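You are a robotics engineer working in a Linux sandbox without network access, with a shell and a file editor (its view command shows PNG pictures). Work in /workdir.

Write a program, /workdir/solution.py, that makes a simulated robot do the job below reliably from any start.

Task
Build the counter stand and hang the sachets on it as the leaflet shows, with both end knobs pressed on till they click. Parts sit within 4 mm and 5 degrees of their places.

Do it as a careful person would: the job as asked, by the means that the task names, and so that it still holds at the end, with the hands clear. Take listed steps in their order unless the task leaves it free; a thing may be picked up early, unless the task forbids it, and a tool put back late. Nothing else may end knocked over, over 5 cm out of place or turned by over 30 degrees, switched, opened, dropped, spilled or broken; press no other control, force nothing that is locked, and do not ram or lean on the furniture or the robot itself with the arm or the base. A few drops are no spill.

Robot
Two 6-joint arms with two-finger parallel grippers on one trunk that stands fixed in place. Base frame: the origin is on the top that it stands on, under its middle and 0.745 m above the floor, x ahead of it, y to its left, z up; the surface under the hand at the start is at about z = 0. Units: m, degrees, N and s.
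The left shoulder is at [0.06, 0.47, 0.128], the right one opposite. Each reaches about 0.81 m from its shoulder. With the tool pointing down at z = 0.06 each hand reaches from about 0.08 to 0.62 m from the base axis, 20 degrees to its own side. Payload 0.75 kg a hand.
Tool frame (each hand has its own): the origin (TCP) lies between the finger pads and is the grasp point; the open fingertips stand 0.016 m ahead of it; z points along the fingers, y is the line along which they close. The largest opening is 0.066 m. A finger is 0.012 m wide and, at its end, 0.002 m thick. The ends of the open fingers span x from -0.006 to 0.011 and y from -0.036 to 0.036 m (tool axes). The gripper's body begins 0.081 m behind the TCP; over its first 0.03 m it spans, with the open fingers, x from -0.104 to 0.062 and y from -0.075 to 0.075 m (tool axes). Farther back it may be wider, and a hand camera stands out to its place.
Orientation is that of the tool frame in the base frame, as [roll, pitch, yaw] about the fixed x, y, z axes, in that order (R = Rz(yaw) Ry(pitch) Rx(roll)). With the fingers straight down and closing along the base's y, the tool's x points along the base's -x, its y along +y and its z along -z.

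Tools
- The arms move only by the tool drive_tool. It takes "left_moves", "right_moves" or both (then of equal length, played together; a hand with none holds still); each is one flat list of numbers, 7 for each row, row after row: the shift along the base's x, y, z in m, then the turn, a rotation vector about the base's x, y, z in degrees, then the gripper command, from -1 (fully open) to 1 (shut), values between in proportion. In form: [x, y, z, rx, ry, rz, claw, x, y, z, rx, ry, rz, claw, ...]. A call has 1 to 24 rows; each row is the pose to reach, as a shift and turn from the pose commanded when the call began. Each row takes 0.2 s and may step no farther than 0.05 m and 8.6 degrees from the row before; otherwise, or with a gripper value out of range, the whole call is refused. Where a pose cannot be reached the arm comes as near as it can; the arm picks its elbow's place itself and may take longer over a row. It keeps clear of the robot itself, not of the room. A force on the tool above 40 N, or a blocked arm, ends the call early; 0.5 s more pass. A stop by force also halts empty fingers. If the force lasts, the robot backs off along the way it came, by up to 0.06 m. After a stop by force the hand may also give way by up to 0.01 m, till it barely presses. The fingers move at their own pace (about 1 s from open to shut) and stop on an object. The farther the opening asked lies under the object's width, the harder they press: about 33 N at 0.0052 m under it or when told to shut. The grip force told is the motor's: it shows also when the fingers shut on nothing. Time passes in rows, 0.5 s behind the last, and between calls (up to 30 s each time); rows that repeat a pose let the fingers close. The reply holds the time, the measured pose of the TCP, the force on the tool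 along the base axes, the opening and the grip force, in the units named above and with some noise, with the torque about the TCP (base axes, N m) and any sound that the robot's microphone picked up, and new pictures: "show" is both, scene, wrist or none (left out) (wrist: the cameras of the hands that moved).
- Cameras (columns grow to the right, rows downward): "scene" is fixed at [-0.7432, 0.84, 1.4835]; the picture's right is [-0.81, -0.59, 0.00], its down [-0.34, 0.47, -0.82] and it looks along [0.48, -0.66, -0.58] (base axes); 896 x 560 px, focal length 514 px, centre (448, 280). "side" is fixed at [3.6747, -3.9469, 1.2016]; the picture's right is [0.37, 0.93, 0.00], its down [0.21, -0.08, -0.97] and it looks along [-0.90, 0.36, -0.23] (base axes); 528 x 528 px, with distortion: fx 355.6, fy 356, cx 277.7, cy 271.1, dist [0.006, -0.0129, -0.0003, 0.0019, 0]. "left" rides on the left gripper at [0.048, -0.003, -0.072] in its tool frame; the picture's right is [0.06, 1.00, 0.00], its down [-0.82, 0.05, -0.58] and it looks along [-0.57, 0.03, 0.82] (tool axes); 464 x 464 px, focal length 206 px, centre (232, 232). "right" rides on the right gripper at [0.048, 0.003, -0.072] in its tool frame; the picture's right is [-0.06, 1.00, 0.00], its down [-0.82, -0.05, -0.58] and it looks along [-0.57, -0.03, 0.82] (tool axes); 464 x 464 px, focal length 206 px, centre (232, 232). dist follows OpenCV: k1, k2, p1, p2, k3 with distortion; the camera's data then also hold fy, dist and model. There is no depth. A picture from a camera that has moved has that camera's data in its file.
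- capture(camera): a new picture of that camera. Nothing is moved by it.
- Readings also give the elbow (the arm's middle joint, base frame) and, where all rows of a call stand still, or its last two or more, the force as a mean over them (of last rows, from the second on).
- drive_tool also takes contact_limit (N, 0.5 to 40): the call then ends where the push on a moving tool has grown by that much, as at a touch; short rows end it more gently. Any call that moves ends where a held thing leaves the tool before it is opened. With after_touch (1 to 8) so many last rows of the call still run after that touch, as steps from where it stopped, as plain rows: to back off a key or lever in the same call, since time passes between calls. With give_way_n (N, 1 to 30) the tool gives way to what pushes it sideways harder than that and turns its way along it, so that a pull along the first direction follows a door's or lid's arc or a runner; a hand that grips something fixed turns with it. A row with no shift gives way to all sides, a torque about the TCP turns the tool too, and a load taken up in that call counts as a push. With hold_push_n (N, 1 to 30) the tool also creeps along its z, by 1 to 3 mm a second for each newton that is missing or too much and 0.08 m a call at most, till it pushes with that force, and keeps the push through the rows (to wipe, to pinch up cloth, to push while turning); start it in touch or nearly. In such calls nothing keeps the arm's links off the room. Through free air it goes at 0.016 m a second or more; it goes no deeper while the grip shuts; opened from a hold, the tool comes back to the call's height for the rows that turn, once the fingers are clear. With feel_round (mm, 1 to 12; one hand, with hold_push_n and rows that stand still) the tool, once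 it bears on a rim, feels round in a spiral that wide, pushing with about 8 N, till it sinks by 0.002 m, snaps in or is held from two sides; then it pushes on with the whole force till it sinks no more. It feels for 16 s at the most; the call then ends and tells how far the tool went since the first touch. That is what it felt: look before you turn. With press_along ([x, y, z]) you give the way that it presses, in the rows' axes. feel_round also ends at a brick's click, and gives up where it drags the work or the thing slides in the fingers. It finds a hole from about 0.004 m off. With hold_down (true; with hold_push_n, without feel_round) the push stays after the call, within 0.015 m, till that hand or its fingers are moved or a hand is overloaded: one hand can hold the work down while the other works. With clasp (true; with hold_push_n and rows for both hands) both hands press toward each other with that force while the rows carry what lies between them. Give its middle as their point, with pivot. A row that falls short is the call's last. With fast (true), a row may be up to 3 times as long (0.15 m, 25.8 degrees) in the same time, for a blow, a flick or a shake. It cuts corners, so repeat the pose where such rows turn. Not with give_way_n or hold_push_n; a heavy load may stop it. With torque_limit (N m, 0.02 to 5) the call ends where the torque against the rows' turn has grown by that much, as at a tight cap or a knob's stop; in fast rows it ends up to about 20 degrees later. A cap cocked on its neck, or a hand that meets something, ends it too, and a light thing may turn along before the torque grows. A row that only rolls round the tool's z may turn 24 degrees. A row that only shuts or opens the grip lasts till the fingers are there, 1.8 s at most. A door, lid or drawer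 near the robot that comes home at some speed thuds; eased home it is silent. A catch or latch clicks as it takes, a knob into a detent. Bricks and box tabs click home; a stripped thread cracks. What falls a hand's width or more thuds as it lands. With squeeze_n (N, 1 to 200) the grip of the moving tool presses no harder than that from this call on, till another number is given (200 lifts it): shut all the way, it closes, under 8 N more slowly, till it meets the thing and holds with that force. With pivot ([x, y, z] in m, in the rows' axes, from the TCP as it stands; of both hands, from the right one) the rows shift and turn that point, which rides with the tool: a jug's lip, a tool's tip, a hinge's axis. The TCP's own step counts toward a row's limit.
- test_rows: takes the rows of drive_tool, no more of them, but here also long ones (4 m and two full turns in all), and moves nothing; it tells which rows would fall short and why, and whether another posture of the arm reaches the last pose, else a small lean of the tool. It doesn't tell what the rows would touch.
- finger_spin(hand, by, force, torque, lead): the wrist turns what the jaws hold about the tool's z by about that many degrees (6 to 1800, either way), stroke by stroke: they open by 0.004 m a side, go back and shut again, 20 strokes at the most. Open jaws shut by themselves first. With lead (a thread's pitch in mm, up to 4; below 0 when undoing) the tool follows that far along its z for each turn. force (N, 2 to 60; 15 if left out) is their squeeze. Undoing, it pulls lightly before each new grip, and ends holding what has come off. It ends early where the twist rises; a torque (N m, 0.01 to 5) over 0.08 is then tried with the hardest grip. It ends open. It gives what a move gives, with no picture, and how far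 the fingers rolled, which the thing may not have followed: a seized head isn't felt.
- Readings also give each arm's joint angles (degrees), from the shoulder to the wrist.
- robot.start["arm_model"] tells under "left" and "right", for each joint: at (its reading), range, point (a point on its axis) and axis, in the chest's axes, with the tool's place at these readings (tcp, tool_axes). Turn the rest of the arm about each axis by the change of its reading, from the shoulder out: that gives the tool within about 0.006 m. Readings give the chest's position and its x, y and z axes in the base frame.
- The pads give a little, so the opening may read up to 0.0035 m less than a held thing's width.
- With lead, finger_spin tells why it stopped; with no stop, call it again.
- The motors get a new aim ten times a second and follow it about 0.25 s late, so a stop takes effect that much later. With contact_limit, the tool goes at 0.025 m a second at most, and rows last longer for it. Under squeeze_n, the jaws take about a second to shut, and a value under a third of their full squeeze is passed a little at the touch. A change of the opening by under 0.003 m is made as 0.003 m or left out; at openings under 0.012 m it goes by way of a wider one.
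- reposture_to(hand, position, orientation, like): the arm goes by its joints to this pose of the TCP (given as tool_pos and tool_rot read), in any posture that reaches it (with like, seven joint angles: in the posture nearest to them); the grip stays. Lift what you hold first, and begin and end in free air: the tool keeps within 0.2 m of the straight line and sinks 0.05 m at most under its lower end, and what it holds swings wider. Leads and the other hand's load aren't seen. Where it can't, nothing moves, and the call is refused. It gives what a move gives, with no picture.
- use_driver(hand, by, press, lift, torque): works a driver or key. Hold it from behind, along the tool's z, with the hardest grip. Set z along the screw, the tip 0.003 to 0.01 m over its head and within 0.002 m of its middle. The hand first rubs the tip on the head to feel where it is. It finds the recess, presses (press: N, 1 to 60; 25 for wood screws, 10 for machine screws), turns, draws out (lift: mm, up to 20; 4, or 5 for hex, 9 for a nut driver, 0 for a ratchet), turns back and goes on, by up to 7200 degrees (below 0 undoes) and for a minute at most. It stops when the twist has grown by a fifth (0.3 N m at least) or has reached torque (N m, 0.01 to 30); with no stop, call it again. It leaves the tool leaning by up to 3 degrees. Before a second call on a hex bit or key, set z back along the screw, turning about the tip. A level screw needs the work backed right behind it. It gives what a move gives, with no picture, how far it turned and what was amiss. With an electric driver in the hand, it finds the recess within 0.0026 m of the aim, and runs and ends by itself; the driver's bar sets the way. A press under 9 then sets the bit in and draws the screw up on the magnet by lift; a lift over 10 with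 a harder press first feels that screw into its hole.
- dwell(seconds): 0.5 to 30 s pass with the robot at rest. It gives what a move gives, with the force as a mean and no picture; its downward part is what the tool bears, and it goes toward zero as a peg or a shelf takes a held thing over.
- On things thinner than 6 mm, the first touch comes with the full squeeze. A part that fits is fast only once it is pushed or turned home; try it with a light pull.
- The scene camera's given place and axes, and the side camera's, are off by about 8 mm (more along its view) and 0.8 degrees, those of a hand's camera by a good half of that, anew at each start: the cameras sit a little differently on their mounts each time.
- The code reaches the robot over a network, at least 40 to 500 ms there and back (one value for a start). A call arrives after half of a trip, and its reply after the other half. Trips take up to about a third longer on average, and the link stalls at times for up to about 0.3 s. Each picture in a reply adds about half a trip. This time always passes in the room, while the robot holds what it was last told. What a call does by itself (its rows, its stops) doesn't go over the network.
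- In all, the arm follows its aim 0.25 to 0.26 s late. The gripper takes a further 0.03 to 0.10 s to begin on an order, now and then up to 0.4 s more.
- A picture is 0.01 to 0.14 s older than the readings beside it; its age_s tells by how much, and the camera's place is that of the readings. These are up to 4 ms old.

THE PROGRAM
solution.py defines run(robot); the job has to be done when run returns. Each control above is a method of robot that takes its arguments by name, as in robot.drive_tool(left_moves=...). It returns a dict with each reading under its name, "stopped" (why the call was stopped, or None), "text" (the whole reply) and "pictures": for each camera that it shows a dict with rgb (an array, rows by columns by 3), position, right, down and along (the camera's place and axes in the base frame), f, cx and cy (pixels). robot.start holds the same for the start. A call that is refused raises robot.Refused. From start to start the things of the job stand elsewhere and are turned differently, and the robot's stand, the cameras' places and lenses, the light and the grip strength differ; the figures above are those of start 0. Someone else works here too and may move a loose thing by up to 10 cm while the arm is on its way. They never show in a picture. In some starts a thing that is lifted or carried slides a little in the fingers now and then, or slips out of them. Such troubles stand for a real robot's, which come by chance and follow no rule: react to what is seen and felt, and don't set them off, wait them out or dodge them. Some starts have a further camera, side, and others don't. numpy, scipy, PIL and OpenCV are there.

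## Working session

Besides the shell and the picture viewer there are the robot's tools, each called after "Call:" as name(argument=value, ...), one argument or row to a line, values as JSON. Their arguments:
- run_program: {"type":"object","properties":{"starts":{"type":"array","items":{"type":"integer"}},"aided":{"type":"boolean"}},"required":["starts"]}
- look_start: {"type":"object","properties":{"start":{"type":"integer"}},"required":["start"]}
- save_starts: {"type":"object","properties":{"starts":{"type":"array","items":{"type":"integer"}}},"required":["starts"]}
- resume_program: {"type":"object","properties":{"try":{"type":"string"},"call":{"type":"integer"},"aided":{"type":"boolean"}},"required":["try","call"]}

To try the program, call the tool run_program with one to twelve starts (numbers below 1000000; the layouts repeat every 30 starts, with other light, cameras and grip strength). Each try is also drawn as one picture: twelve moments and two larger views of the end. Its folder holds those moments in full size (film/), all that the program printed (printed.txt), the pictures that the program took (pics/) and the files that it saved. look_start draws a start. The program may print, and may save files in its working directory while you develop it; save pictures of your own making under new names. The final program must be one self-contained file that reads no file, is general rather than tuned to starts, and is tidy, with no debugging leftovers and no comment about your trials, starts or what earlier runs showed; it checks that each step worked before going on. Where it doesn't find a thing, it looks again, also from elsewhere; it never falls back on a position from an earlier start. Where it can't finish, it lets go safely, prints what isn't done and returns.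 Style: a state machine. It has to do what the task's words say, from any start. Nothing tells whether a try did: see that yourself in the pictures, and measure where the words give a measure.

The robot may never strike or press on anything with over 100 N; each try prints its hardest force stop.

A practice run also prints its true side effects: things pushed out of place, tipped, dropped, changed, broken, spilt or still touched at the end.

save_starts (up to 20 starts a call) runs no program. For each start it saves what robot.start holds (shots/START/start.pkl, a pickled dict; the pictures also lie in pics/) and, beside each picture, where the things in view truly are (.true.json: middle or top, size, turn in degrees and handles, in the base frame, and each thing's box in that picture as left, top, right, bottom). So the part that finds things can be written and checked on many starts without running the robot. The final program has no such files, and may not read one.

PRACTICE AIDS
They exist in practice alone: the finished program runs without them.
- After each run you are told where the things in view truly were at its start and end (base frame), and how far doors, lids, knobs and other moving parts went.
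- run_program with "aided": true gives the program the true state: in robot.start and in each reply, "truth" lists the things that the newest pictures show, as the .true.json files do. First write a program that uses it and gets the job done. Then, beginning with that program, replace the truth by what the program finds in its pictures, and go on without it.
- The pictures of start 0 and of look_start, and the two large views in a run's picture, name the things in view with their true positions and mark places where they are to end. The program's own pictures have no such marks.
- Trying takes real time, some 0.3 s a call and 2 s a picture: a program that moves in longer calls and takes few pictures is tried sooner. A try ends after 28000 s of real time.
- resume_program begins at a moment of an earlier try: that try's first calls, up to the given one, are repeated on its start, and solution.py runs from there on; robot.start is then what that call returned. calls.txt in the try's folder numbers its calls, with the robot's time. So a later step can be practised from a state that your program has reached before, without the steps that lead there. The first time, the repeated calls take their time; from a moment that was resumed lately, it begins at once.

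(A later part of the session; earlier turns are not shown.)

```bash
cd /workdir && cat src/80_job*
```

```text
# ----------------------------------------------------------------------------
# The job, as a state machine: each state does one thing and returns the next.
# ----------------------------------------------------------------------------
FOOT_DRAG, FOOT_LIFT = 9.0, 6.0                 # N at the pin while the foot is swung
KNOB_PUSHES = (10, 16, 21, 25, 29, 33, 37)      # N, one after the other till the knob clicks
DOME_GAP, DOME_BACK = 12 * MM, 17 * MM          # the fingertips' gap on a knob's dome, and how far that is behind their grasp
TRIALS = [radius * MM * np.array([math.cos(2.4 * k), math.sin(2.4 * k)])       # how far aside each trial on a pin is made
          for k, radius in enumerate((0, 0, 1.5, 1.8, 2, 2.3))]
SWEEP = [np.array([x, y, 0]) for x in (0.16, 0.36) for y in (-0.42, -0.22, -0.05, 0.05, 0.22, 0.42)]
TALLEST = 0.14      # of the loose things; the hands stay over it while one is lost


def levelled(T, about):
    """A pose that is nearly upright, set quite upright about a point of the thing."""
    return turned(T, swing(T[:3, 2], EZ), apply(T, about)) if T[2, 2] > math.cos(4 * DEG) else T


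def gripping(arm, grasp):
    return max(grasp.width - 4.5 * MM, 0.8 * MM) < arm.width < grasp.width + 3 * MM


class Job:
    MOST_TROUBLES = 25

    def __init__(self, robot):
        self.rig = Rig(robot)
        self.arms, self.bench = self.rig.arms, Bench(self.rig)
        self.planner, self.places = Planner(self.bench), leaflet()
        self.carry = self.seat = self.swing = None
        self.watched, self.unchecked, self.doubts = False, False, []
        self.troubles = self.setbacks = self.swings = self.corrections = 0

    def run(self, state):
        while state:
            try:
                state = state()
            except Trouble as trouble:
                self.note(trouble)
                state = self.recover if self.troubles < self.MOST_TROUBLES else self.finish

    def note(self, trouble):
        print("Trouble:", trouble)
        self.troubles += 1

    # Moves.
    def travel(self, hand, onward, opening):
        """Takes a hand, clear of everything, to the start of a joint path; the other hand makes way if need be."""
        arm, other = self.arms[hand], self.arms[other_hand(hand)]
        width = arm.width if arm.held else max(opening, arm.width)
        for making_way in (False, True):
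            if making_way:
                self.rest(other.hand)
            cloud = arm_cloud(other, other.q, other.width)
            if Room(arm, [cloud]).gaps(onward, width, True).min() > 0.02:
                route = self.bench.room(hand, extra=[cloud]).route(arm.q, onward[0], width, making_way)
                if route is not None:
                    return self.run_route(arm, route, opening)
        raise Trouble("no clear way was found for the %s hand" % hand)

    def run_route(self, arm, route, opening):
        arm.opening = opening
        rows = [paced({arm.hand: part}, STEADY if clearance < 0.025 else 0.03 if arm.held else FAST)[arm.hand] for part, clearance in route]
        self.rig.follow({arm.hand: np.vstack(rows)})
        if arm.adrift:
            self.rig.synchronise(arm.hand)
        if arm.held:
            arm.held.T = arm.tool @ arm.grip

    def rest(self, hand):
        arm, other = self.arms[hand], self.arms[other_hand(hand)]
        if np.abs(arm.q - rest_joints(arm)).max() > 2 * DEG:
            route = self.bench.room(hand, extra=[arm_cloud(other, other.q, other.width)]).route(arm.q, rest_joints(arm), arm.width)
            if route is None:
                raise Trouble("the %s hand finds no clear way back" % hand)
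            self.run_route(arm, route, arm.opening)

    def approach(self, hand, opening, *poses):
        """Travels to the first of the tool poses, with the way through the others free of the other arm."""
        self.travel(hand, self.arms[hand].line(*poses), opening)

    def watch(self, hand, target, points, extra=(), screens=(), floor=0.0, **wishes):
        """Brings a hand's camera to see the points; tells whether it could."""
        arm, other = self.arms[hand], self.arms[other_hand(hand)]
        room = self.bench.room(hand, extra=[arm_cloud(other, other.q, other.width), *extra], floor=floor)
        for goal in self.planner.vantage(hand, target, points, room, screens, **wishes):
            route = room.route(arm.q, goal, arm.width, thorough=False)
            if route is not None:
                self.run_route(arm, route, arm.opening)
                return True
        return False

    def take(self, hand, thing, grasp, stance, onward=()):
        """Brings a hand down on a thing, steering by its camera, and closes it; gives the tool pose aimed at."""
        arm, rig = self.arms[hand], self.rig
        tips = apply(grasp.G, (FINGER_X, 0, FINGER_TIP - 8 * MM))
        self.bench.views = []
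        self.approach(hand, grasp.opening, shifted(stance @ grasp.G, HOVER * EZ), stance @ grasp.G, *onward)
        for rise, reach in ((0.025, 1.3), (0, 0.5)):
            view = self.bench.look(hand)
            thing.T = levelled(thing.T, thing.shape.middle)
            thing.lost = not self.bench.sight(thing, [view], loose_freedom(thing.shape, reach, 0.3))
            SHOT(self, [view], apply(thing.T, tips))  #dev
            if thing.lost:
                raise Trouble("the %s is not where it was" % thing)
            thing.T = spun_like(thing.shape, thing.T, stance)
            goal = shifted(levelled(thing.T, tips) @ grasp.G, rise * EZ)
            rig.move(hand, shifted(goal, (arm.tool[2, 3] - goal[2, 3]) * 0.7 * EZ), goal)
        rig.settle(hand, goal, np.zeros(3), 1.2 * MM)
        rig.set_fingers(hand, 0.0, grasp.squeeze)
        LOG("grip", arm.width / MM, grasp.width / MM, (arm.tool[:3, 3] - goal[:3, 3]) / MM)  #dev
        if not gripping(arm, grasp):
            thing.lost = True
            rig.set_fingers(hand, grasp.opening)
            rig.move(hand, shifted(arm.tool, HOVER * EZ))
            raise Trouble("the fingers did not close on the %s" % thing)
        return goal

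    def draw_off(self):
        """Takes the held thing off the pins or the peg, if it is on them; tells whether it was."""
        arm, place = self.arms[self.carry.hand], self.carry.place
        arm.held.T = arm.tool @ arm.grip
        way = place.way_out(arm.held) if place else []
        if way:
            here = place.miss(arm.held).mean(0) * (place.along == 0, 0, 1)
            self.rig.move(arm.hand, *[shifted(arm.tool, place.seat()[:3, :3] @ (shift - here)) for shift in way], speed=CREEP, free=False)
        return bool(way)

    def let_go(self, back=None):
        """Opens the hand and draws it back, the usual way for its grasp or by a given shift."""
        arm = self.arms[self.carry.hand]
        back = HOVER * (arm.tool @ arm.grip)[:3, :3] @ arm.grasp.back if back is None else back
        arm.held = None
        self.rig.set_fingers(arm.hand, arm.grasp.opening)
        self.rig.move(arm.hand, shifted(arm.tool, back), speed=SLOW * 1.5)

    # Looks.
    def stand(self):
        return [place.thing for place in self.places if place.thing and place.shape not in (SACHET, KNOB)]

    def vacant(self):
        """The vacant places of the first step that is not done."""
        vacant = [place for place in self.places if place.thing is None]
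        return [place for place in vacant if place.step == vacant[0].step]

    def sense(self, reach=0.3):
        """Looks with both hands at the carried thing and at what is to bear it; a knob is all but hidden by the fingers."""
        hand, thing, place = self.carry.hand, self.carry.thing, self.carry.place
        target, held = apply(place.seat(), place.holes.mean(0)), self.arms[hand].held
        supports = [support.thing for support in place.supports if support.shape is not FOOT]
        for reach in (reach, 1.2, 2.5):
            views = [self.bench.look(h) for h in (hand, other_hand(hand))[:1 + self.watched]]
            seen = self.bench.align(views, self.stand(), supports + [thing] * (not held), target, reach)
            SHOT(self, views, target)  #dev
            if seen - {thing} and (thing in seen or thing.shape is KNOB):
                return
        if not seen - {thing}:
            raise Trouble("the stand is not seen where it was")
        thing.lost = not held
        raise Trouble("the %s is not seen %s" % (thing, "in the hand" if held else "on the stand"))

    def aim(self, seat, shift):
        """The tool pose that has the held thing at a shift from its seat."""
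        arm = self.arms[self.carry.hand]
        return arm.bias @ spun_like(arm.held.shape, seat @ pose(shift), arm.held.T) @ inv(arm.grip)

    def look_over(self, spots):
        """Views of the spots from high up, each from another side than those before."""
        views = []
        for k, spot in enumerate(spots):
            hands = sorted(HANDS, key=lambda hand: norm(spot - SHOULDER[hand]) + 0.12 * (hand == HANDS[k % 2]))
            sights = [unit(spot - view.eye) for view in self.bench.views + views if norm((spot - view.eye)[:2]) < 0.3]
            points = spot + 0.08 * SPHERE * (1, 1, 0)
            screens = [planes for thing in self.stand() for planes in thing.planes()]
            for hand in hands:
                if self.watch(hand, spot, points, screens=screens, floor=TALLEST, unlike=sights[-4:], distance=0.3, pitch=60 * DEG):
                    views.append(self.bench.look(hand))
                    break
        return views

    # States.
    def survey(self):
        self.bench.survey()
        return self.choose

    def choose(self):
        """Decides what is next: to look for a thing, to check the work, or to go on with the first step that is not done."""
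        vacant, self.carry, self.setbacks = self.vacant(), None, 0
        if self.doubts or self.sought():
            return self.search
        if self.unchecked and all(place.shape is not SACHET for place in vacant):
            return self.inspect
        if not any(place.takes(thing) and not thing.lost for place in vacant for thing in self.bench.loose(self.places)):
            return self.finish
        if vacant[0].shape is FOOT:
            return self.clear_way
        self.carry = self.planner.next_carry(self.places, vacant)
        return self.pick

    def sought(self):
        """The lost things that are worth another search; those that are needed now are worth more."""
        return [thing for thing in self.bench.things
                if thing.lost and thing.searches < 2 + 2 * any(place.takes(thing) for place in self.vacant())]

    def search(self):
        """Looks around where things went missing or went wrong, and the next time all over the bench."""
        bench, sought = self.bench, self.sought()
        near = self.doubts + [thing.middle for thing in sought if not thing.searches]
        spots = [point * (1, 1, 0) + 0.04 * axis_rot(2, k * math.pi / 2) @ EX for point in near[:2] for k in range(4)]
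        self.doubts = []
        for thing in sought:
            thing.searches += 1
        views = self.look_over(spots or SWEEP)
        bench.review(views, bench.loose(self.places[1:] if len(self.stand()) == 1 else self.places))
        for place, thing in itertools.product(self.vacant(), sought):
            if thing.lost and place.takes(thing) and place.shape is not FOOT and not place.thing:
                thing.T = place.seat()
                thing.lost = not bench.sight(thing, best_views(thing, views), loose_freedom(thing.shape, 1.5, 0.5), least=0.4)
                if not thing.lost and place.holds(thing) and place.shape is not KNOB:
                    place.admit(thing)
        SHOT(self, views, np.zeros(3))  #dev
        return self.choose

    def foot(self):
        return next(thing for thing in self.bench.things if thing.shape is FOOT)

    def clear_way(self):
        """Plans how the heavy foot is walked round to face the robot, and stands aside what is in its way."""
        foot, planner = self.foot(), self.planner
        yaw = yaw_of(foot.T[:3, 0])
        astray = max(abs(foot.T[0, 3] - STAND_X) / 0.03, abs(wrap(math.pi - yaw)) / (9 * DEG))
        if astray > 1 + 0.25 * max(self.swings - 3, 0):
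            walks = planner.walks(foot)
            self.swing = cheapest(planner.swing(foot, walk) for walk in walks if walk.cost < walks[0].cost + 1.5)
            walk = self.swing or walks[0]
            swept, later = ([Thing(FOOT, foot.colour, T) for T in poses] for poses in (walk.path, walk.later))
            others = [thing for thing in self.bench.loose(self.places) if thing is not foot]
            for thing in sorted(others, key=lambda thing: -thing.middle[2]):
                if (covered([thing]) & covered(swept, 0.008)).any():
                    self.carry = planner.parking(thing, keep_out=covered(swept + later, 0.04))
                    if self.carry:
                        return self.pick
            if self.swing:
                return self.walk
            if astray > 2:
                pins = np.vstack([apply(T, box([0], [walk.y], (0.04, 0.08, 0.12))) for T in walk.path[:4]])
                self.carry = planner.clearing(pins, others, covered(swept + later, 0.07))
                if self.carry:
                    return self.pick
        foot.T, self.places[0].thing = flat_pose(*foot.T[:2, 3], 0, yaw), foot
        return self.choose

    def walk(self):
        """Swings one end of the foot by its pin, easing its weight."""
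        foot, rig, (_, _, path, _, hand, grasp) = self.foot(), self.rig, self.swing
        arm = self.arms[hand]
        self.swings += 1
        grip = inv(path[0]) @ self.take(hand, foot, grasp, path[0], path[1:] @ grasp.G)
        try:
            rig.drag(hand, path @ grip, FOOT_DRAG, FOOT_LIFT)
        except Trouble as trouble:
            self.note(trouble)
            rig.bumps = []
        foot.T = path[norm((path @ grip - arm.tool)[:, :3, 3]).argmin()]
        rig.set_fingers(hand, grasp.opening)
        rig.move(hand, shifted(arm.tool, HOVER * EZ), speed=STEADY)
        view = self.bench.look(hand)
        foot.lost = not self.bench.sight(foot, [view], freedom(5 * MM, 2 * MM, 0.3 * DEG, 2.5 * DEG))
        SHOT(self, [view], foot.middle)  #dev
        LOG("foot", foot.T[:2, 3] / MM, yaw_of(foot.T[:3, 0]) / DEG, "planned", path[-1][:2, 3] / MM, yaw_of(path[-1][:3, 0]) / DEG)  #dev
        return self.choose

    def pick(self):
        _, hand, thing, grasp, stance, _, place = self.carry
        arm = self.arms[hand]
        goal = self.take(hand, thing, grasp, stance)
        arm.held, arm.grasp, self.rig.clicks = thing, grasp, 0
        arm.grip = shifted(inv(grasp.G), (inv(arm.tool) @ goal)[:3, 3] * (1, 0, 1))
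        if not self.draw_off():
            self.rig.move(hand, shifted(arm.tool, HOVER * EZ), speed=STEADY)
        seen = self.bench.measure_grip(arm)
        if not gripping(arm, grasp):
            raise Trouble("the %s did not stay in the hand" % thing)
        if not seen and thing.misgrips < 2 and goal[2, 3] < TALLEST:
            self.rig.move(hand, goal, free=False)
            self.let_go(HOVER * EZ)
            thing.T, thing.lost, thing.misgrips = stance, True, thing.misgrips + 1
            raise Trouble("the %s does not sit in the hand as it should" % thing)
        return self.bring if place else self.park

    def park(self):
        """Sets the held thing down on the bench."""
        hand, goal = self.carry.hand, self.carry.goal
        arm, thing = self.arms[hand], self.carry.thing
        self.approach(hand, 0.0, shifted(goal, HOVER * EZ) @ inv(arm.grip), goal @ inv(arm.grip))
        self.bench.measure_grip(arm)
        self.rig.move(hand, shifted(goal, 8 * MM * EZ) @ inv(arm.grip))
        self.rig.move(hand, shifted(goal, -3 * MM * EZ) @ inv(arm.grip), speed=CREEP, free=False)
        thing.T, thing.parked = arm.tool @ arm.grip, thing.parked + 1
        LOG("parked at", thing.T[:3, 3] / MM)  #dev
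        thing.T[2, 3] = goal[2, 3]
        self.let_go()
        view = self.bench.look(hand)
        thing.lost = not self.bench.sight(thing, [view], loose_freedom(thing.shape, 1.0, 0.4))
        SHOT(self, [view], thing.middle)  #dev
        return self.choose

    def bring(self):
        """Carries the thing to just before its place, and the other hand to where it sees both."""
        hand, thing, place = self.carry.hand, self.carry.thing, self.carry.place
        arm, seat = self.arms[hand], place.seat()
        final = self.carry.goal @ inv(arm.grip)
        self.approach(hand, 0.0, shifted(final, seat[:3, :3] @ place.ready), final)
        way = arm.line(arm.tool, final, shifted(final, HOVER * self.carry.goal[:3, :3] @ arm.grasp.back))
        holes = sorted(apply(seat @ pose(place.poised), place.holes), key=lambda hole: norm(hole - SHOULDER[other_hand(hand)]))
        sight = holes[0] - (arm.tool @ arm.model.mount())[:3, 3]
        before = [unit(holes[0] - self.arms[other_hand(hand)].tool[:3, 3])] * min(self.setbacks, 1)
        self.watched = self.watch(
            other_hand(hand), 0.8 * holes[0] + 0.2 * holes[-1], np.vstack([hole + 12 * MM * SPHERE for hole in holes[:1] + holes]),
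            [arm_cloud(arm, way[::3], arm.grasp.opening)],
            hand_planes(arm.tool, arm.width) + [planes for other in self.bench.present() if other is not thing for planes in other.planes()],
            unlike=[unit(sight), unit(sight * (1, 1, 0)), *before])
        for arm in self.arms.values():
            arm.bias = np.eye(4)
        self.sense(1.0)
        self.sense(0.6)
        return self.engage

    def engage(self):
        """Lines the holes up with the pins or the peg and tries them on, a little aside if they bear on the tips."""
        hand, thing, place = self.carry.hand, self.carry.thing, self.carry.place
        for attempt, step in enumerate(TRIALS):
            aside = np.insert(step, place.along, 0)
            for _ in range(4 if attempt < 2 else 2):
                self.rig.move(hand, self.aim(place.seat(), place.poised + aside))
                self.sense()
                miss = place.miss(thing, place.poised + aside)
                LOG("poised", miss / MM, angle(thing.T[:3, 2], EZ) / DEG)  #dev
                if norm(np.delete(miss, place.along, 1)).max() < place.play and np.abs(miss[:, place.along]).max() < 2.5 * MM:
                    break
            self.seat = place.seat() @ pose(aside)
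            for stage in place.entry:
                self.rig.move(hand, *[self.aim(self.seat, shift) for shift in stage], speed=CREEP, free=False)
                self.sense()
                miss = place.miss(thing, stage[-1])
                LOG("entry", miss / MM, angle(thing.T[:3, 2], EZ) / DEG)  #dev
                if miss[:, place.along].max() > 3.5 * MM or norm(np.delete(miss, place.along, 1)).max() > 5 * MM:
                    break
            else:
                return self.press if thing.shape is KNOB else self.lower
            self.draw_off()
            self.sense(1.2)
        raise Trouble("the %s does not go on" % thing)

    def lower(self):
        """Runs the thing home."""
        hand, thing, place = self.carry.hand, self.carry.thing, self.carry.place
        way = place.onward
        for _ in range(3):
            self.rig.move(hand, *[self.aim(self.seat, shift) for shift in way], speed=CREEP, free=False)
            self.sense()
            miss = place.miss(thing)[:, place.along]
            LOG("home", place.miss(thing) / MM, angle(thing.T[:3, 2], EZ) / DEG)  #dev
            if np.abs(miss).max() < {SACHET: 1.2, POST: 5}.get(thing.shape, 3) * MM:
                break
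            way = [way[-1] - 0.6 * np.clip(miss.mean(), -3 * MM, 3 * MM) * np.eye(3)[place.along]]
        if miss.max() > 7 * MM:
            raise Trouble("the %s does not go home" % thing)
        return self.release

    def press(self):
        """Sets the fingertips on the knob's dome and presses harder and harder till it clicks."""
        arm, rig = self.arms[self.carry.hand], self.rig
        touch = arm.tool @ pose(-DOME_BACK * EZ)
        self.let_go(-(DOME_BACK + 6 * MM) * touch[:3, 2])
        if not rig.clicks:
            rig.set_fingers(arm.hand, DOME_GAP)
            rig.move(arm.hand, touch, speed=CREEP, free=False)
            rest = arm.q
            try:
                for force in itertools.takewhile(lambda _: not rig.clicks, KNOB_PUSHES):
                    rig.push(arm.hand, rest, -force * EZ)
                    LOG("push", force, (arm.tool - arm.model.tool(rest))[:3, 3] / MM, arm.width / MM)  #dev
                SHOT(self, [self.bench.look(h) for h in HANDS], self.carry.thing.middle)  #dev
                rig.push(arm.hand, rest, np.zeros(3))
            except Trouble as trouble:
                self.note(trouble)
                rig.bumps = []
            rig.set_fingers(arm.hand, arm.grasp.opening)
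        rig.move(arm.hand, shifted(arm.tool, 0.7 * HOVER * EZ), speed=SLOW * 1.5)
        if not rig.clicks:
            raise Trouble("the knob does not click")
        return self.check

    def release(self):
        self.let_go()
        return self.check

    def check(self):
        """Looks whether the thing sits in its place."""
        thing, place = self.carry.thing, self.carry.place
        if thing.shape is not KNOB:
            self.sense(1.5)
            LOG("left", place.miss(thing) / MM, gap(spun_like(thing.shape, place.seat(), thing.T), thing.T)[1] / DEG)  #dev
            if not place.holds(thing):
                self.sense(1.0)
                self.corrections += 1
                if not place.holds(thing) and (self.corrections < 8 or norm(place.miss(thing)).max() > 8 * MM):
                    raise Trouble("the %s does not sit in its place" % thing)
        place.admit(thing)
        self.unchecked = thing.shape is SACHET or not self.vacant()
        return self.choose

    def inspect(self):
        """Looks at the front of the stand with both hands; the place of a sachet that is gone or astray is vacant again."""
        hung = [place for place in self.places if place.thing and place.shape is SACHET]
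        row = hung[-len(PEG_YS):]
        self.unchecked = False
        row.sort(key=lambda place: -place.thing.middle[1])
        for hand, near in zip(HANDS, (row[:2], row[2:])):
            holes = np.array([apply(place.thing.T, place.holes[0]) for place in near])
            screens = [planes for thing in self.stand() for planes in thing.planes()]
            if not self.watch(hand, holes.mean(0), np.vstack([hole + 15 * MM * SPHERE for hole in holes]), screens=screens,
                              unlike=[EX], pitch=45 * DEG):
                continue
            for reach in (1.0, 0.6):
                view = self.bench.look(hand)
                seen = self.bench.align([view], self.stand(), [place.thing for place in near], holes.mean(0), reach)
                SHOT(self, [view], holes.mean(0))  #dev
            for place in near:
                LOG("inspect", place, place.thing in seen, place.miss(place.thing) / MM, gap(spun_like(SACHET, place.seat(), place.thing.T), place.thing.T)[1] / DEG)  #dev
                thing = place.thing
                thing.lost = thing not in seen and paint_match(thing, thing.T, [view], self.bench.present()) < 0.15
                if thing.lost or not place.holds(thing) and self.vacant() and self.corrections < 8:
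                    print("The %s is not in its place any more." % thing)
                    place.thing, self.corrections = None, self.corrections + 1
        return self.choose

    def recover(self):
        """Goes on after a trouble: with what the hand still holds, or else from a new look at the bench."""
        carry, self.setbacks = self.carry, self.setbacks + 1
        self.planner.failures += [carry] * bool(carry)
        self.doubts, self.rig.bumps = self.doubts + self.rig.bumps, []
        arm = self.arms[carry.hand] if carry else None
        if arm and arm.held and arm.width < arm.grasp.width and not gripping(arm, arm.grasp):
            arm.held.T, arm.held.lost, arm.held = arm.tool @ arm.grip, True, None
        for empty in self.arms.values():
            if not empty.held and empty.opening == 0:
                self.rig.set_fingers(empty.hand, empty.width + 15 * MM)
        if not (arm and arm.held):
            return self.choose
        if arm.held.shape is KNOB and self.rig.clicks and carry.place and carry.place.way_out(arm.held):
            return self.release
        self.draw_off()
        if not self.bench.measure_grip(arm) or self.setbacks > 1:
            self.carry = self.planner.parking(arm.held) or carry._replace(goal=carry.stance, place=None)
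        return self.bring if self.carry.place else self.park

    def finish(self):
        """Sets down what is still held, takes the hands clear and tells what is not done."""
        for hand, arm in self.arms.items():
            try:
                if arm.held:
                    self.draw_off()
                    self.carry = self.planner.parking(arm.held) or self.carry._replace(goal=self.carry.stance, place=None)
                    self.park()
                self.rest(hand)
            except Trouble as trouble:
                self.note(trouble)
        undone = [str(place) for place in self.places if place.thing is None]
        print("Not done: " + "; ".join(undone) if undone else "The stand is built.")


def run(robot):
    job = Job(robot)
    job.run(job.survey)
```

```bash
cd /workdir && cat src/10_geom.py src/30_motion.py
```

```text
import functools
import itertools
import math
from collections import namedtuple

import cv2
import numpy as np
from scipy import ndimage, sparse
from scipy.sparse.csgraph import connected_components
from scipy.spatial import ConvexHull, cKDTree
from scipy.spatial.transform import Rotation

cv2.setNumThreads(1)

# ----------------------------------------------------------------------------
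# Geometry.  Poses are 4 x 4 matrices; lengths are metres, angles radians.
# ----------------------------------------------------------------------------
MM = 1e-3
DEG = math.pi / 180
EX, EY, EZ = np.eye(3)


def unit(v):
    v = np.asarray(v, float)
    return v / np.maximum(np.linalg.norm(v, axis=-1, keepdims=True), 1e-12)


def norm(v):
    return np.linalg.norm(v, axis=-1)


def skew(v):
    s = np.zeros(v.shape[:-1] + (3, 3))
    s[..., 0, 1], s[..., 0, 2], s[..., 1, 2] = -v[..., 2], v[..., 1], -v[..., 0]
    return s - s.swapaxes(-1, -2)


def rot(rotvec):
    return cv2.Rodrigues(np.asarray(rotvec, float).reshape(3, 1))[0]


def rotvec(R):
    return Rotation.from_matrix(R).as_rotvec()


def axis_rot(axis, angle):
    """Turn(s) about the coordinate axis 0, 1 or 2."""
    c, s = np.cos(angle), np.sin(angle)
    i, j = (axis + 1) % 3, (axis + 2) % 3
    R = np.zeros(np.shape(angle) + (3, 3))
    R[..., axis, axis] = 1
    R[..., i, i], R[..., j, j], R[..., j, i], R[..., i, j] = c, c, s, -s
    return R


def pose(p=(0, 0, 0), R=np.eye(3)):
    p, R = np.asarray(p, float), np.asarray(R, float)
    T = np.zeros(np.broadcast_shapes(p.shape[:-1], R.shape[:-2]) + (4, 4))
    T[..., :3, :3], T[..., :3, 3], T[..., 3, 3] = R, p, 1
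    return T


def flat_pose(x, y, z, yaw):
    return pose((x, y, z), axis_rot(2, yaw))


def inv(T):
    Rt = T[..., :3, :3].swapaxes(-1, -2)
    return pose(-(Rt @ T[..., :3, 3:])[..., 0], Rt)


def apply(T, points):
    return np.asarray(points, float) @ T[:3, :3].T + T[:3, 3]


def shifted(T, d):
    T = T.copy()
    T[..., :3, 3] += d
    return T


def turned(T, R, about):
    """T turned by R (base axes) about a point."""
    return pose(about - R @ about, R) @ T


def blend(A, B, s):
    turn = rotvec(B[:3, :3] @ A[:3, :3].T)
    return pose(A[:3, 3] + s * (B[:3, 3] - A[:3, 3]), rot(s * turn) @ A[:3, :3])


def gap(A, B):
    """Distance and angle between two poses."""
    cos = (np.sum(A[:3, :3] * B[:3, :3]) - 1) / 2
    return norm(A[:3, 3] - B[:3, 3]), math.acos(np.clip(cos, -1, 1))


def angle(u, v):
    return math.acos(np.clip(unit(u) @ unit(v), -1, 1))


def wrap(a):
    return (a + math.pi) % (2 * math.pi) - math.pi


def yaw_of(v):
    return math.atan2(v[1], v[0])


def frame(z, x):
    """Axes with the given z and with x as near as can be to the given x."""
    z = unit(z)
    x = unit(np.asarray(x, float) - z * (z @ x))
    return np.column_stack([x, np.cross(z, x), z])


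def swing(u, v):
    """The smallest turn that takes direction u to direction v."""
    return rot(unit(np.cross(u, v)) * angle(u, v))


def hand_axes(yaw, lean=0.0, roll=0.0):
    """Fingers down, leaning toward `yaw`; unrolled, the camera looks that way too."""
    return axis_rot(2, yaw) @ axis_rot(1, math.pi - lean) @ axis_rot(2, roll)


# ----------------------------------------------------------------------------
# Arm kinematics.  Joints: waist, shoulder, elbow, forearm, wrist, tool roll.
# ----------------------------------------------------------------------------
HANDS = ("left", "right")
SHOULDER = {"left": np.array([0.06, 0.47, 0.128]), "right": np.array([0.06, -0.47, 0.128])}
JOINT_SIGN = {"left": np.array([-1, 1, 1, -1, 1, -1]), "right": np.ones(6)}
UPPER_ARM = np.array([0.05955, 0.0, 0.3])
FOREARM, HAND_LENGTH = 0.3, 0.1997
TOOL_AXES = np.array([[0, 0, 1.0], [0, 1, 0], [-1, 0, 0]])
JOINT_LOW = np.array([-170, -98, 14, -165, -100, -170]) * DEG
JOINT_HIGH = np.array([170, 66, 168, 165, 122, 170]) * DEG


def chain(hand, q):
    """Elbow, wrist, joint axes and tool pose; q may be a stack of joint vectors."""
    A0 = axis_rot(2, q[..., 0])
    elbow = SHOULDER[hand] + A0 @ axis_rot(1, q[..., 1]) @ UPPER_ARM
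    A2 = A0 @ axis_rot(1, q[..., 1] + q[..., 2] - math.pi / 2)
    wrist = elbow + A2[..., 0] * FOREARM
    A4 = A2 @ axis_rot(0, q[..., 3]) @ axis_rot(1, q[..., 4])
    axes = np.stack([A0[..., 2], A0[..., 1], A0[..., 1], A2[..., 0], A4[..., 1], A4[..., 0]], -2)
    tool = pose(wrist + A4[..., 0] * HAND_LENGTH, A4 @ axis_rot(0, q[..., 5]) @ TOOL_AXES)
    return elbow, wrist, axes, tool


def fk(hand, q):
    return chain(hand, q)[3]


def ik(hand, T):
    """Joints for tool pose(s), elbow up and wrist bent down; NaN out of reach."""
    w = T[..., :3, 3] - T[..., :3, 2] * HAND_LENGTH - SHOULDER[hand]
    r, d, a = np.hypot(w[..., 0], w[..., 1]), norm(w), norm(UPPER_ARM)
    cos = (a * a + d * d - FOREARM ** 2) / (2 * a * d)
    rise = np.arctan2(w[..., 2], r) + np.arccos(np.where(np.abs(cos) <= 1, cos, np.nan))
    q0 = np.arctan2(w[..., 1], w[..., 0])
    q1 = math.pi / 2 - rise - math.atan2(UPPER_ARM[0], UPPER_ARM[2])
    slope = np.arctan2(w[..., 2] - a * np.sin(rise), r - a * np.cos(rise))
    M = (axis_rot(2, q0) @ axis_rot(1, -slope)).swapaxes(-1, -2) @ T[..., :3, :3] @ TOOL_AXES.T
    return np.stack([q0, q1, math.pi / 2 - q1 - slope,
                     np.arctan2(M[..., 1, 0], -M[..., 2, 0]),
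                     np.arccos(np.clip(M[..., 0, 0], -1, 1)),
                     np.arctan2(M[..., 0, 1], M[..., 0, 2])], -1)


def moments(hand, q, loads):
    """The joint torques of forces (last joint that bears it, force, place), given the arm's points."""
    elbow, wrist, axes, tool = chain(hand, q)
    shoulder = SHOULDER[hand] + 0 * elbow
    points = np.stack([shoulder, shoulder, elbow, elbow, wrist, wrist], -2)
    return sum((np.arange(6) <= last) * np.sum(axes * np.cross(at[..., None, :] - points, force), -1)
               for last, force, at in loads(shoulder, elbow, wrist, tool))


def gravity_torque(hand, q, load=0.0):
    """What the arm's weight and a load at the TCP (kg) put on each joint."""
    return -moments(hand, q, lambda shoulder, elbow, wrist, tool: [
        (1, 0.8 * 9.8 * EZ, 0.4 * shoulder + 0.6 * elbow), (2, 0.6 * 9.8 * EZ, 0.55 * elbow + 0.45 * wrist),
        (5, 0.75 * 9.8 * EZ, tool[..., :3, :] @ (-0.012, 0, -0.125, 1)), (5, load * 9.8 * EZ, tool[..., :3, 3])])


def push_torque(hand, q, force):
    """What the joints must give for the TCP to push with a force."""
    return moments(hand, q, lambda shoulder, elbow, wrist, tool: [(5, force, tool[..., :3, 3])])


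def read_tool(reply, hand):
    R = Rotation.from_euler("xyz", reply[hand + "_tool_rot"], degrees=True).as_matrix()
    return pose(reply[hand + "_tool_pos"], R)


def read_camera(picture):
    axes = np.array([picture["right"], picture["down"], picture["along"]], float).T
    return pose(picture["position"], Rotation.from_matrix(axes).as_matrix())


# ----------------------------------------------------------------------------
# Motion.  Paths are rows of read joints.  The joints sag and stick, so the
# commands lead the path by what gravity and friction will take away.
# ----------------------------------------------------------------------------
class Trouble(Exception):
    """A step did not come off; the state machine looks again and goes on from what it sees."""


ROW_SHIFT, ROW_TURN, ROWS_PER_CALL = 0.05, 8.6 * DEG, 24
WIDEST = 0.066
FAST, STEADY, SLOW, CREEP = 0.04, 0.02, 0.008, 0.003      # metres a row


def divided(path, step=1.5 * DEG):
    """The same joint path with points no farther apart than `step`."""
    path = np.asarray(path, float)
    parts = [np.linspace(a, b, int(np.abs(b - a).max() / step) + 2)[1:] for a, b in zip(path, path[1:])]
    return np.vstack([path[:1]] + parts)


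def strides(hand, path):
    """The tool's shift and turn from each point of a joint path to the next."""
    T = fk(hand, np.asarray(path))
    cos = (np.sum(T[1:, :3, :3] * T[:-1, :3, :3], (1, 2)) - 1) / 2
    return norm(np.diff(T[:, :3, 3], axis=0)), np.arccos(np.clip(cos, -1, 1))


def paced(paths, speed):
    """Joint paths cut into equally many rows that start and end gently."""
    paths = {hand: divided(path) for hand, path in paths.items()}
    effort = {}
    for hand, path in paths.items():
        shift, turn = strides(hand, path)
        turn = np.maximum(turn, 0.7 * np.abs(np.diff(path, axis=0)).max(1))
        effort[hand] = np.r_[0, np.cumsum(np.maximum(shift / speed, turn / min(7 * DEG, 6 * speed)) + 1e-9)]
    rows = np.arange(math.ceil(max(e[-1] for e in effort.values()) + (1.2 if speed > SLOW else 0))) + 0.5
    share = np.cumsum(np.minimum(np.minimum(rows, rows[::-1]) + 0.3, 1.8 if speed > SLOW else 0.5))
    return {hand: np.column_stack([np.interp(share / share[-1] * effort[hand][-1], effort[hand], joint)
                                   for joint in path.T]) for hand, path in paths.items()}


class Arm:
    """One arm: its model, its latest readings, what it was last told and what it holds."""
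    SAG = np.array([0.18, 0.18, 0.155, 0.9, 0.7, 3.0]) * DEG       # per N m
    FRICTION = np.array([0.19, 0.23, 0.14, 0.24, 0.22, 0.24]) * DEG
    FRICTION_PER_LOAD = np.array([0, 0.084, 0.097, 0, 0, 0]) * DEG

    def __init__(self, hand, start):
        self.hand = hand
        self.model = ArmModel(hand, inv(read_tool(start, hand)) @ read_camera(start["pictures"][hand]))
        self.read(start)
        self.opening = self.width
        self.held = self.grasp = self.grip = None       # the thing in the fingers, how, and its pose in the tool frame
        self.bias = np.eye(4)                   # takes poses on the stand to this arm's own reckoning
        self.trim = np.zeros((3, 6))            # learnt leads for joints that go back, rest and go forth
        self.way = np.zeros(6, int)
        self.command, self.adrift = self.lead(self.q, self.way), True

    def read(self, reply):
        self.q = ik(self.hand, read_tool(reply, self.hand))
        self.width = reply[self.hand + "_width"]

    @property
    def tool(self):
        return self.model.tool(self.q)

    def lead(self, q, way):
        """The command under which joints that move the given ways (-1, 0, 1) come to rest at q."""
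        torque = gravity_torque(self.hand, q, self.held.shape.mass if self.held else 0.0)
        friction = self.FRICTION + self.FRICTION_PER_LOAD * np.abs(torque)
        return q - self.SAG * torque + way * friction + self.trim[way + 1, np.arange(6)]

    def commands(self, rows):
        """Commands for the rows of a path, and for coming to rest at its end."""
        reached, commands, self.way = self.q, [], np.zeros(6, int)
        for q in rows:
            moves = np.abs(q - reached) > 0.04 * DEG
            self.way, reached = np.where(moves, np.sign(q - reached), self.way).astype(int), np.where(moves, q, reached)
            commands.append(self.lead(q, self.way))
        return np.array(commands + commands[-1:] * 2 + [self.lead(rows[-1], 0 * self.way)])

    def learn(self, goal):
        """Trims the leads by what a move through free air has missed its goal."""
        miss = goal - self.q
        self.adrift |= np.abs(miss).max() > 1.5 * DEG
        lesson = 0.8 * np.clip(miss, -0.6 * DEG, 0.6 * DEG) - 0.6 * np.clip(miss, -0.2 * DEG, 0.2 * DEG)
        for side in (-1, 1):
            self.trim[side + 1] += lesson * np.abs(self.way) * (0.7 + 0.3 * side * self.way)
        self.trim = np.clip(self.trim, -0.6 * DEG, 0.6 * DEG)
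        self.trim[1] = (self.trim[0] + self.trim[2]) / 2

    def line(self, *poses):
        """Joint path along straight lines through true tool poses."""
        steps = [poses[0]]
        for a, b in zip(poses, poses[1:]):
            distance, turn = gap(a, b)
            steps += [blend(a, b, s) for s in np.linspace(0, 1, int(max(distance / 0.01, turn / (3 * DEG))) + 2)[1:]]
        path = self.model.joints(np.array(steps))
        if not np.all((path > JOINT_LOW - 3 * DEG) & (path < JOINT_HIGH + 3 * DEG)):
            raise Trouble("a move of the %s hand is out of reach" % self.hand)
        return path


class Rig:
    """The robot's controls, with both arms' state kept up to date."""

    def __init__(self, robot):
        self.robot = robot
        self.arms = {hand: Arm(hand, robot.start) for hand in HANDS}
        self.clicks, self.bumps = 0, []     # how many were heard; where moves were stopped

    def call(self, name, **arguments):
        try:
            reply = getattr(self.robot, name)(**arguments)
        except self.robot.Refused as refusal:
            raise Trouble("%s was refused: %s" % (name, refusal))
        for hand, arm in self.arms.items():
            if hand + "_tool_pos" in reply:
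                arm.read(reply)
        self.clicks += any("snap" in line or "click" in line for line in reply["text"].splitlines() if line.startswith("heard"))
        return reply

    def play(self, commands, show="none", **options):
        """Sends equally long joint commands as rows, in as many calls as they need."""
        commands = {hand: np.vstack([self.arms[hand].command, c]) for hand, c in commands.items()}
        pieces = np.max([np.maximum(shift / ROW_SHIFT, turn / ROW_TURN) for shift, turn in
                         (strides(hand, c) for hand, c in commands.items())], 0) // 0.97 + 1
        at = np.concatenate([i + np.arange(1, n + 1) / n for i, n in enumerate(pieces)])
        calls = np.array_split(at, math.ceil(len(at) / ROWS_PER_CALL))
        for part in calls:
            moves = {}
            for hand, c in commands.items():
                arm = self.arms[hand]
                rows = np.column_stack([np.interp(part, np.arange(len(c)), joint) for joint in c.T])
                begin, poses = fk(hand, arm.command), fk(hand, rows)
                turns = rotvec(poses[:, :3, :3] @ begin[:3, :3].T) / DEG
                claw = np.full(len(rows), np.clip(1 - 2 * arm.opening / WIDEST, -1, 1))
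                moves[hand + "_moves"] = np.column_stack([poses[:, :3, 3] - begin[:3, 3], turns, claw]).ravel().tolist()
                arm.command = rows[-1]
            reply = self.call("drive_tool", **moves, **options, show=show if part is calls[-1] else "none")
            if reply["stopped"]:
                for hand in commands:
                    arm = self.arms[hand]
                    arm.command, arm.adrift = arm.q, True
                    self.bumps += [] if arm.held else [arm.tool[:3, 3]]
                raise Trouble("the move was stopped: %s" % reply["stopped"])
        return reply

    def follow(self, rows, free=True, **options):
        """Runs paced rows; `free` says that nothing is meant to be touched on the way."""
        reply = self.play({hand: self.arms[hand].commands(r) for hand, r in rows.items()}, **options)
        if free:
            for hand, r in rows.items():
                self.arms[hand].learn(r[-1])
        return reply

    def move(self, hand, *poses, speed=SLOW, free=True):
        """Moves in straight lines through true tool poses."""
        arm = self.arms[hand]
        return self.follow(paced({hand: arm.line(arm.tool, *poses)}, speed), free)

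    def settle(self, hand, goal, point, tolerance):
        """Nudges the hand until a point that rides with it (tool frame) is where the goal has it."""
        for _ in range(3):
            if norm(apply(self.arms[hand].tool, point) - apply(goal, point)).max() > tolerance:
                self.move(hand, goal)

    def set_fingers(self, hand, opening, squeeze=200):
        """Opens or shuts the fingers with the arm at rest."""
        self.arms[hand].opening = opening
        return self.play({hand: [self.arms[hand].command] * 3}, squeeze_n=squeeze)

    def push(self, hand, rest, force):
        """Comes to press with a force (N, base axes) on what the hand touches at the joints `rest`."""
        arm = self.arms[hand]
        torque = push_torque(hand, rest, force)
        way = np.where(np.abs(torque) > 0.3, np.sign(torque), 0).astype(int)
        command = arm.lead(rest, way) + arm.SAG * torque
        return self.play({hand: [arm.command + share * (command - arm.command) for share in (0.3, 0.6, 0.8, 1, 1, 1)]})

    def drag(self, hand, tools, pull, lift):
        """Runs slowly through true tool poses against a load that takes `pull` along the way and `lift` upward."""
        arm = self.arms[hand]
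        rows = paced({hand: arm.model.joints(tools)}, 4 * MM)[hand]
        forces = pull * unit(np.gradient(arm.model.tool(rows)[:, :3, 3], axis=0)) + lift * EZ
        commands = arm.commands(rows)
        commands[:len(rows)] += [arm.SAG * push_torque(hand, q, force) for q, force in zip(rows, forces)]
        return self.play({hand: np.vstack([np.linspace(arm.command, commands[0], 4)[1:-1], commands])})

    def synchronise(self, hand):
        """Commands the present pose outright, so that what the arm was last told is known."""
        arm = self.arms[hand]
        arm.trim[:] = 0
        command = arm.lead(arm.q, 0 * arm.way)
        T = fk(hand, command)
        self.call("reposture_to", hand=hand, position=T[:3, 3].tolist(),
                  orientation=Rotation.from_matrix(T[:3, :3]).as_euler("xyz", degrees=True).tolist())
        arm.command, arm.adrift = command, False
```

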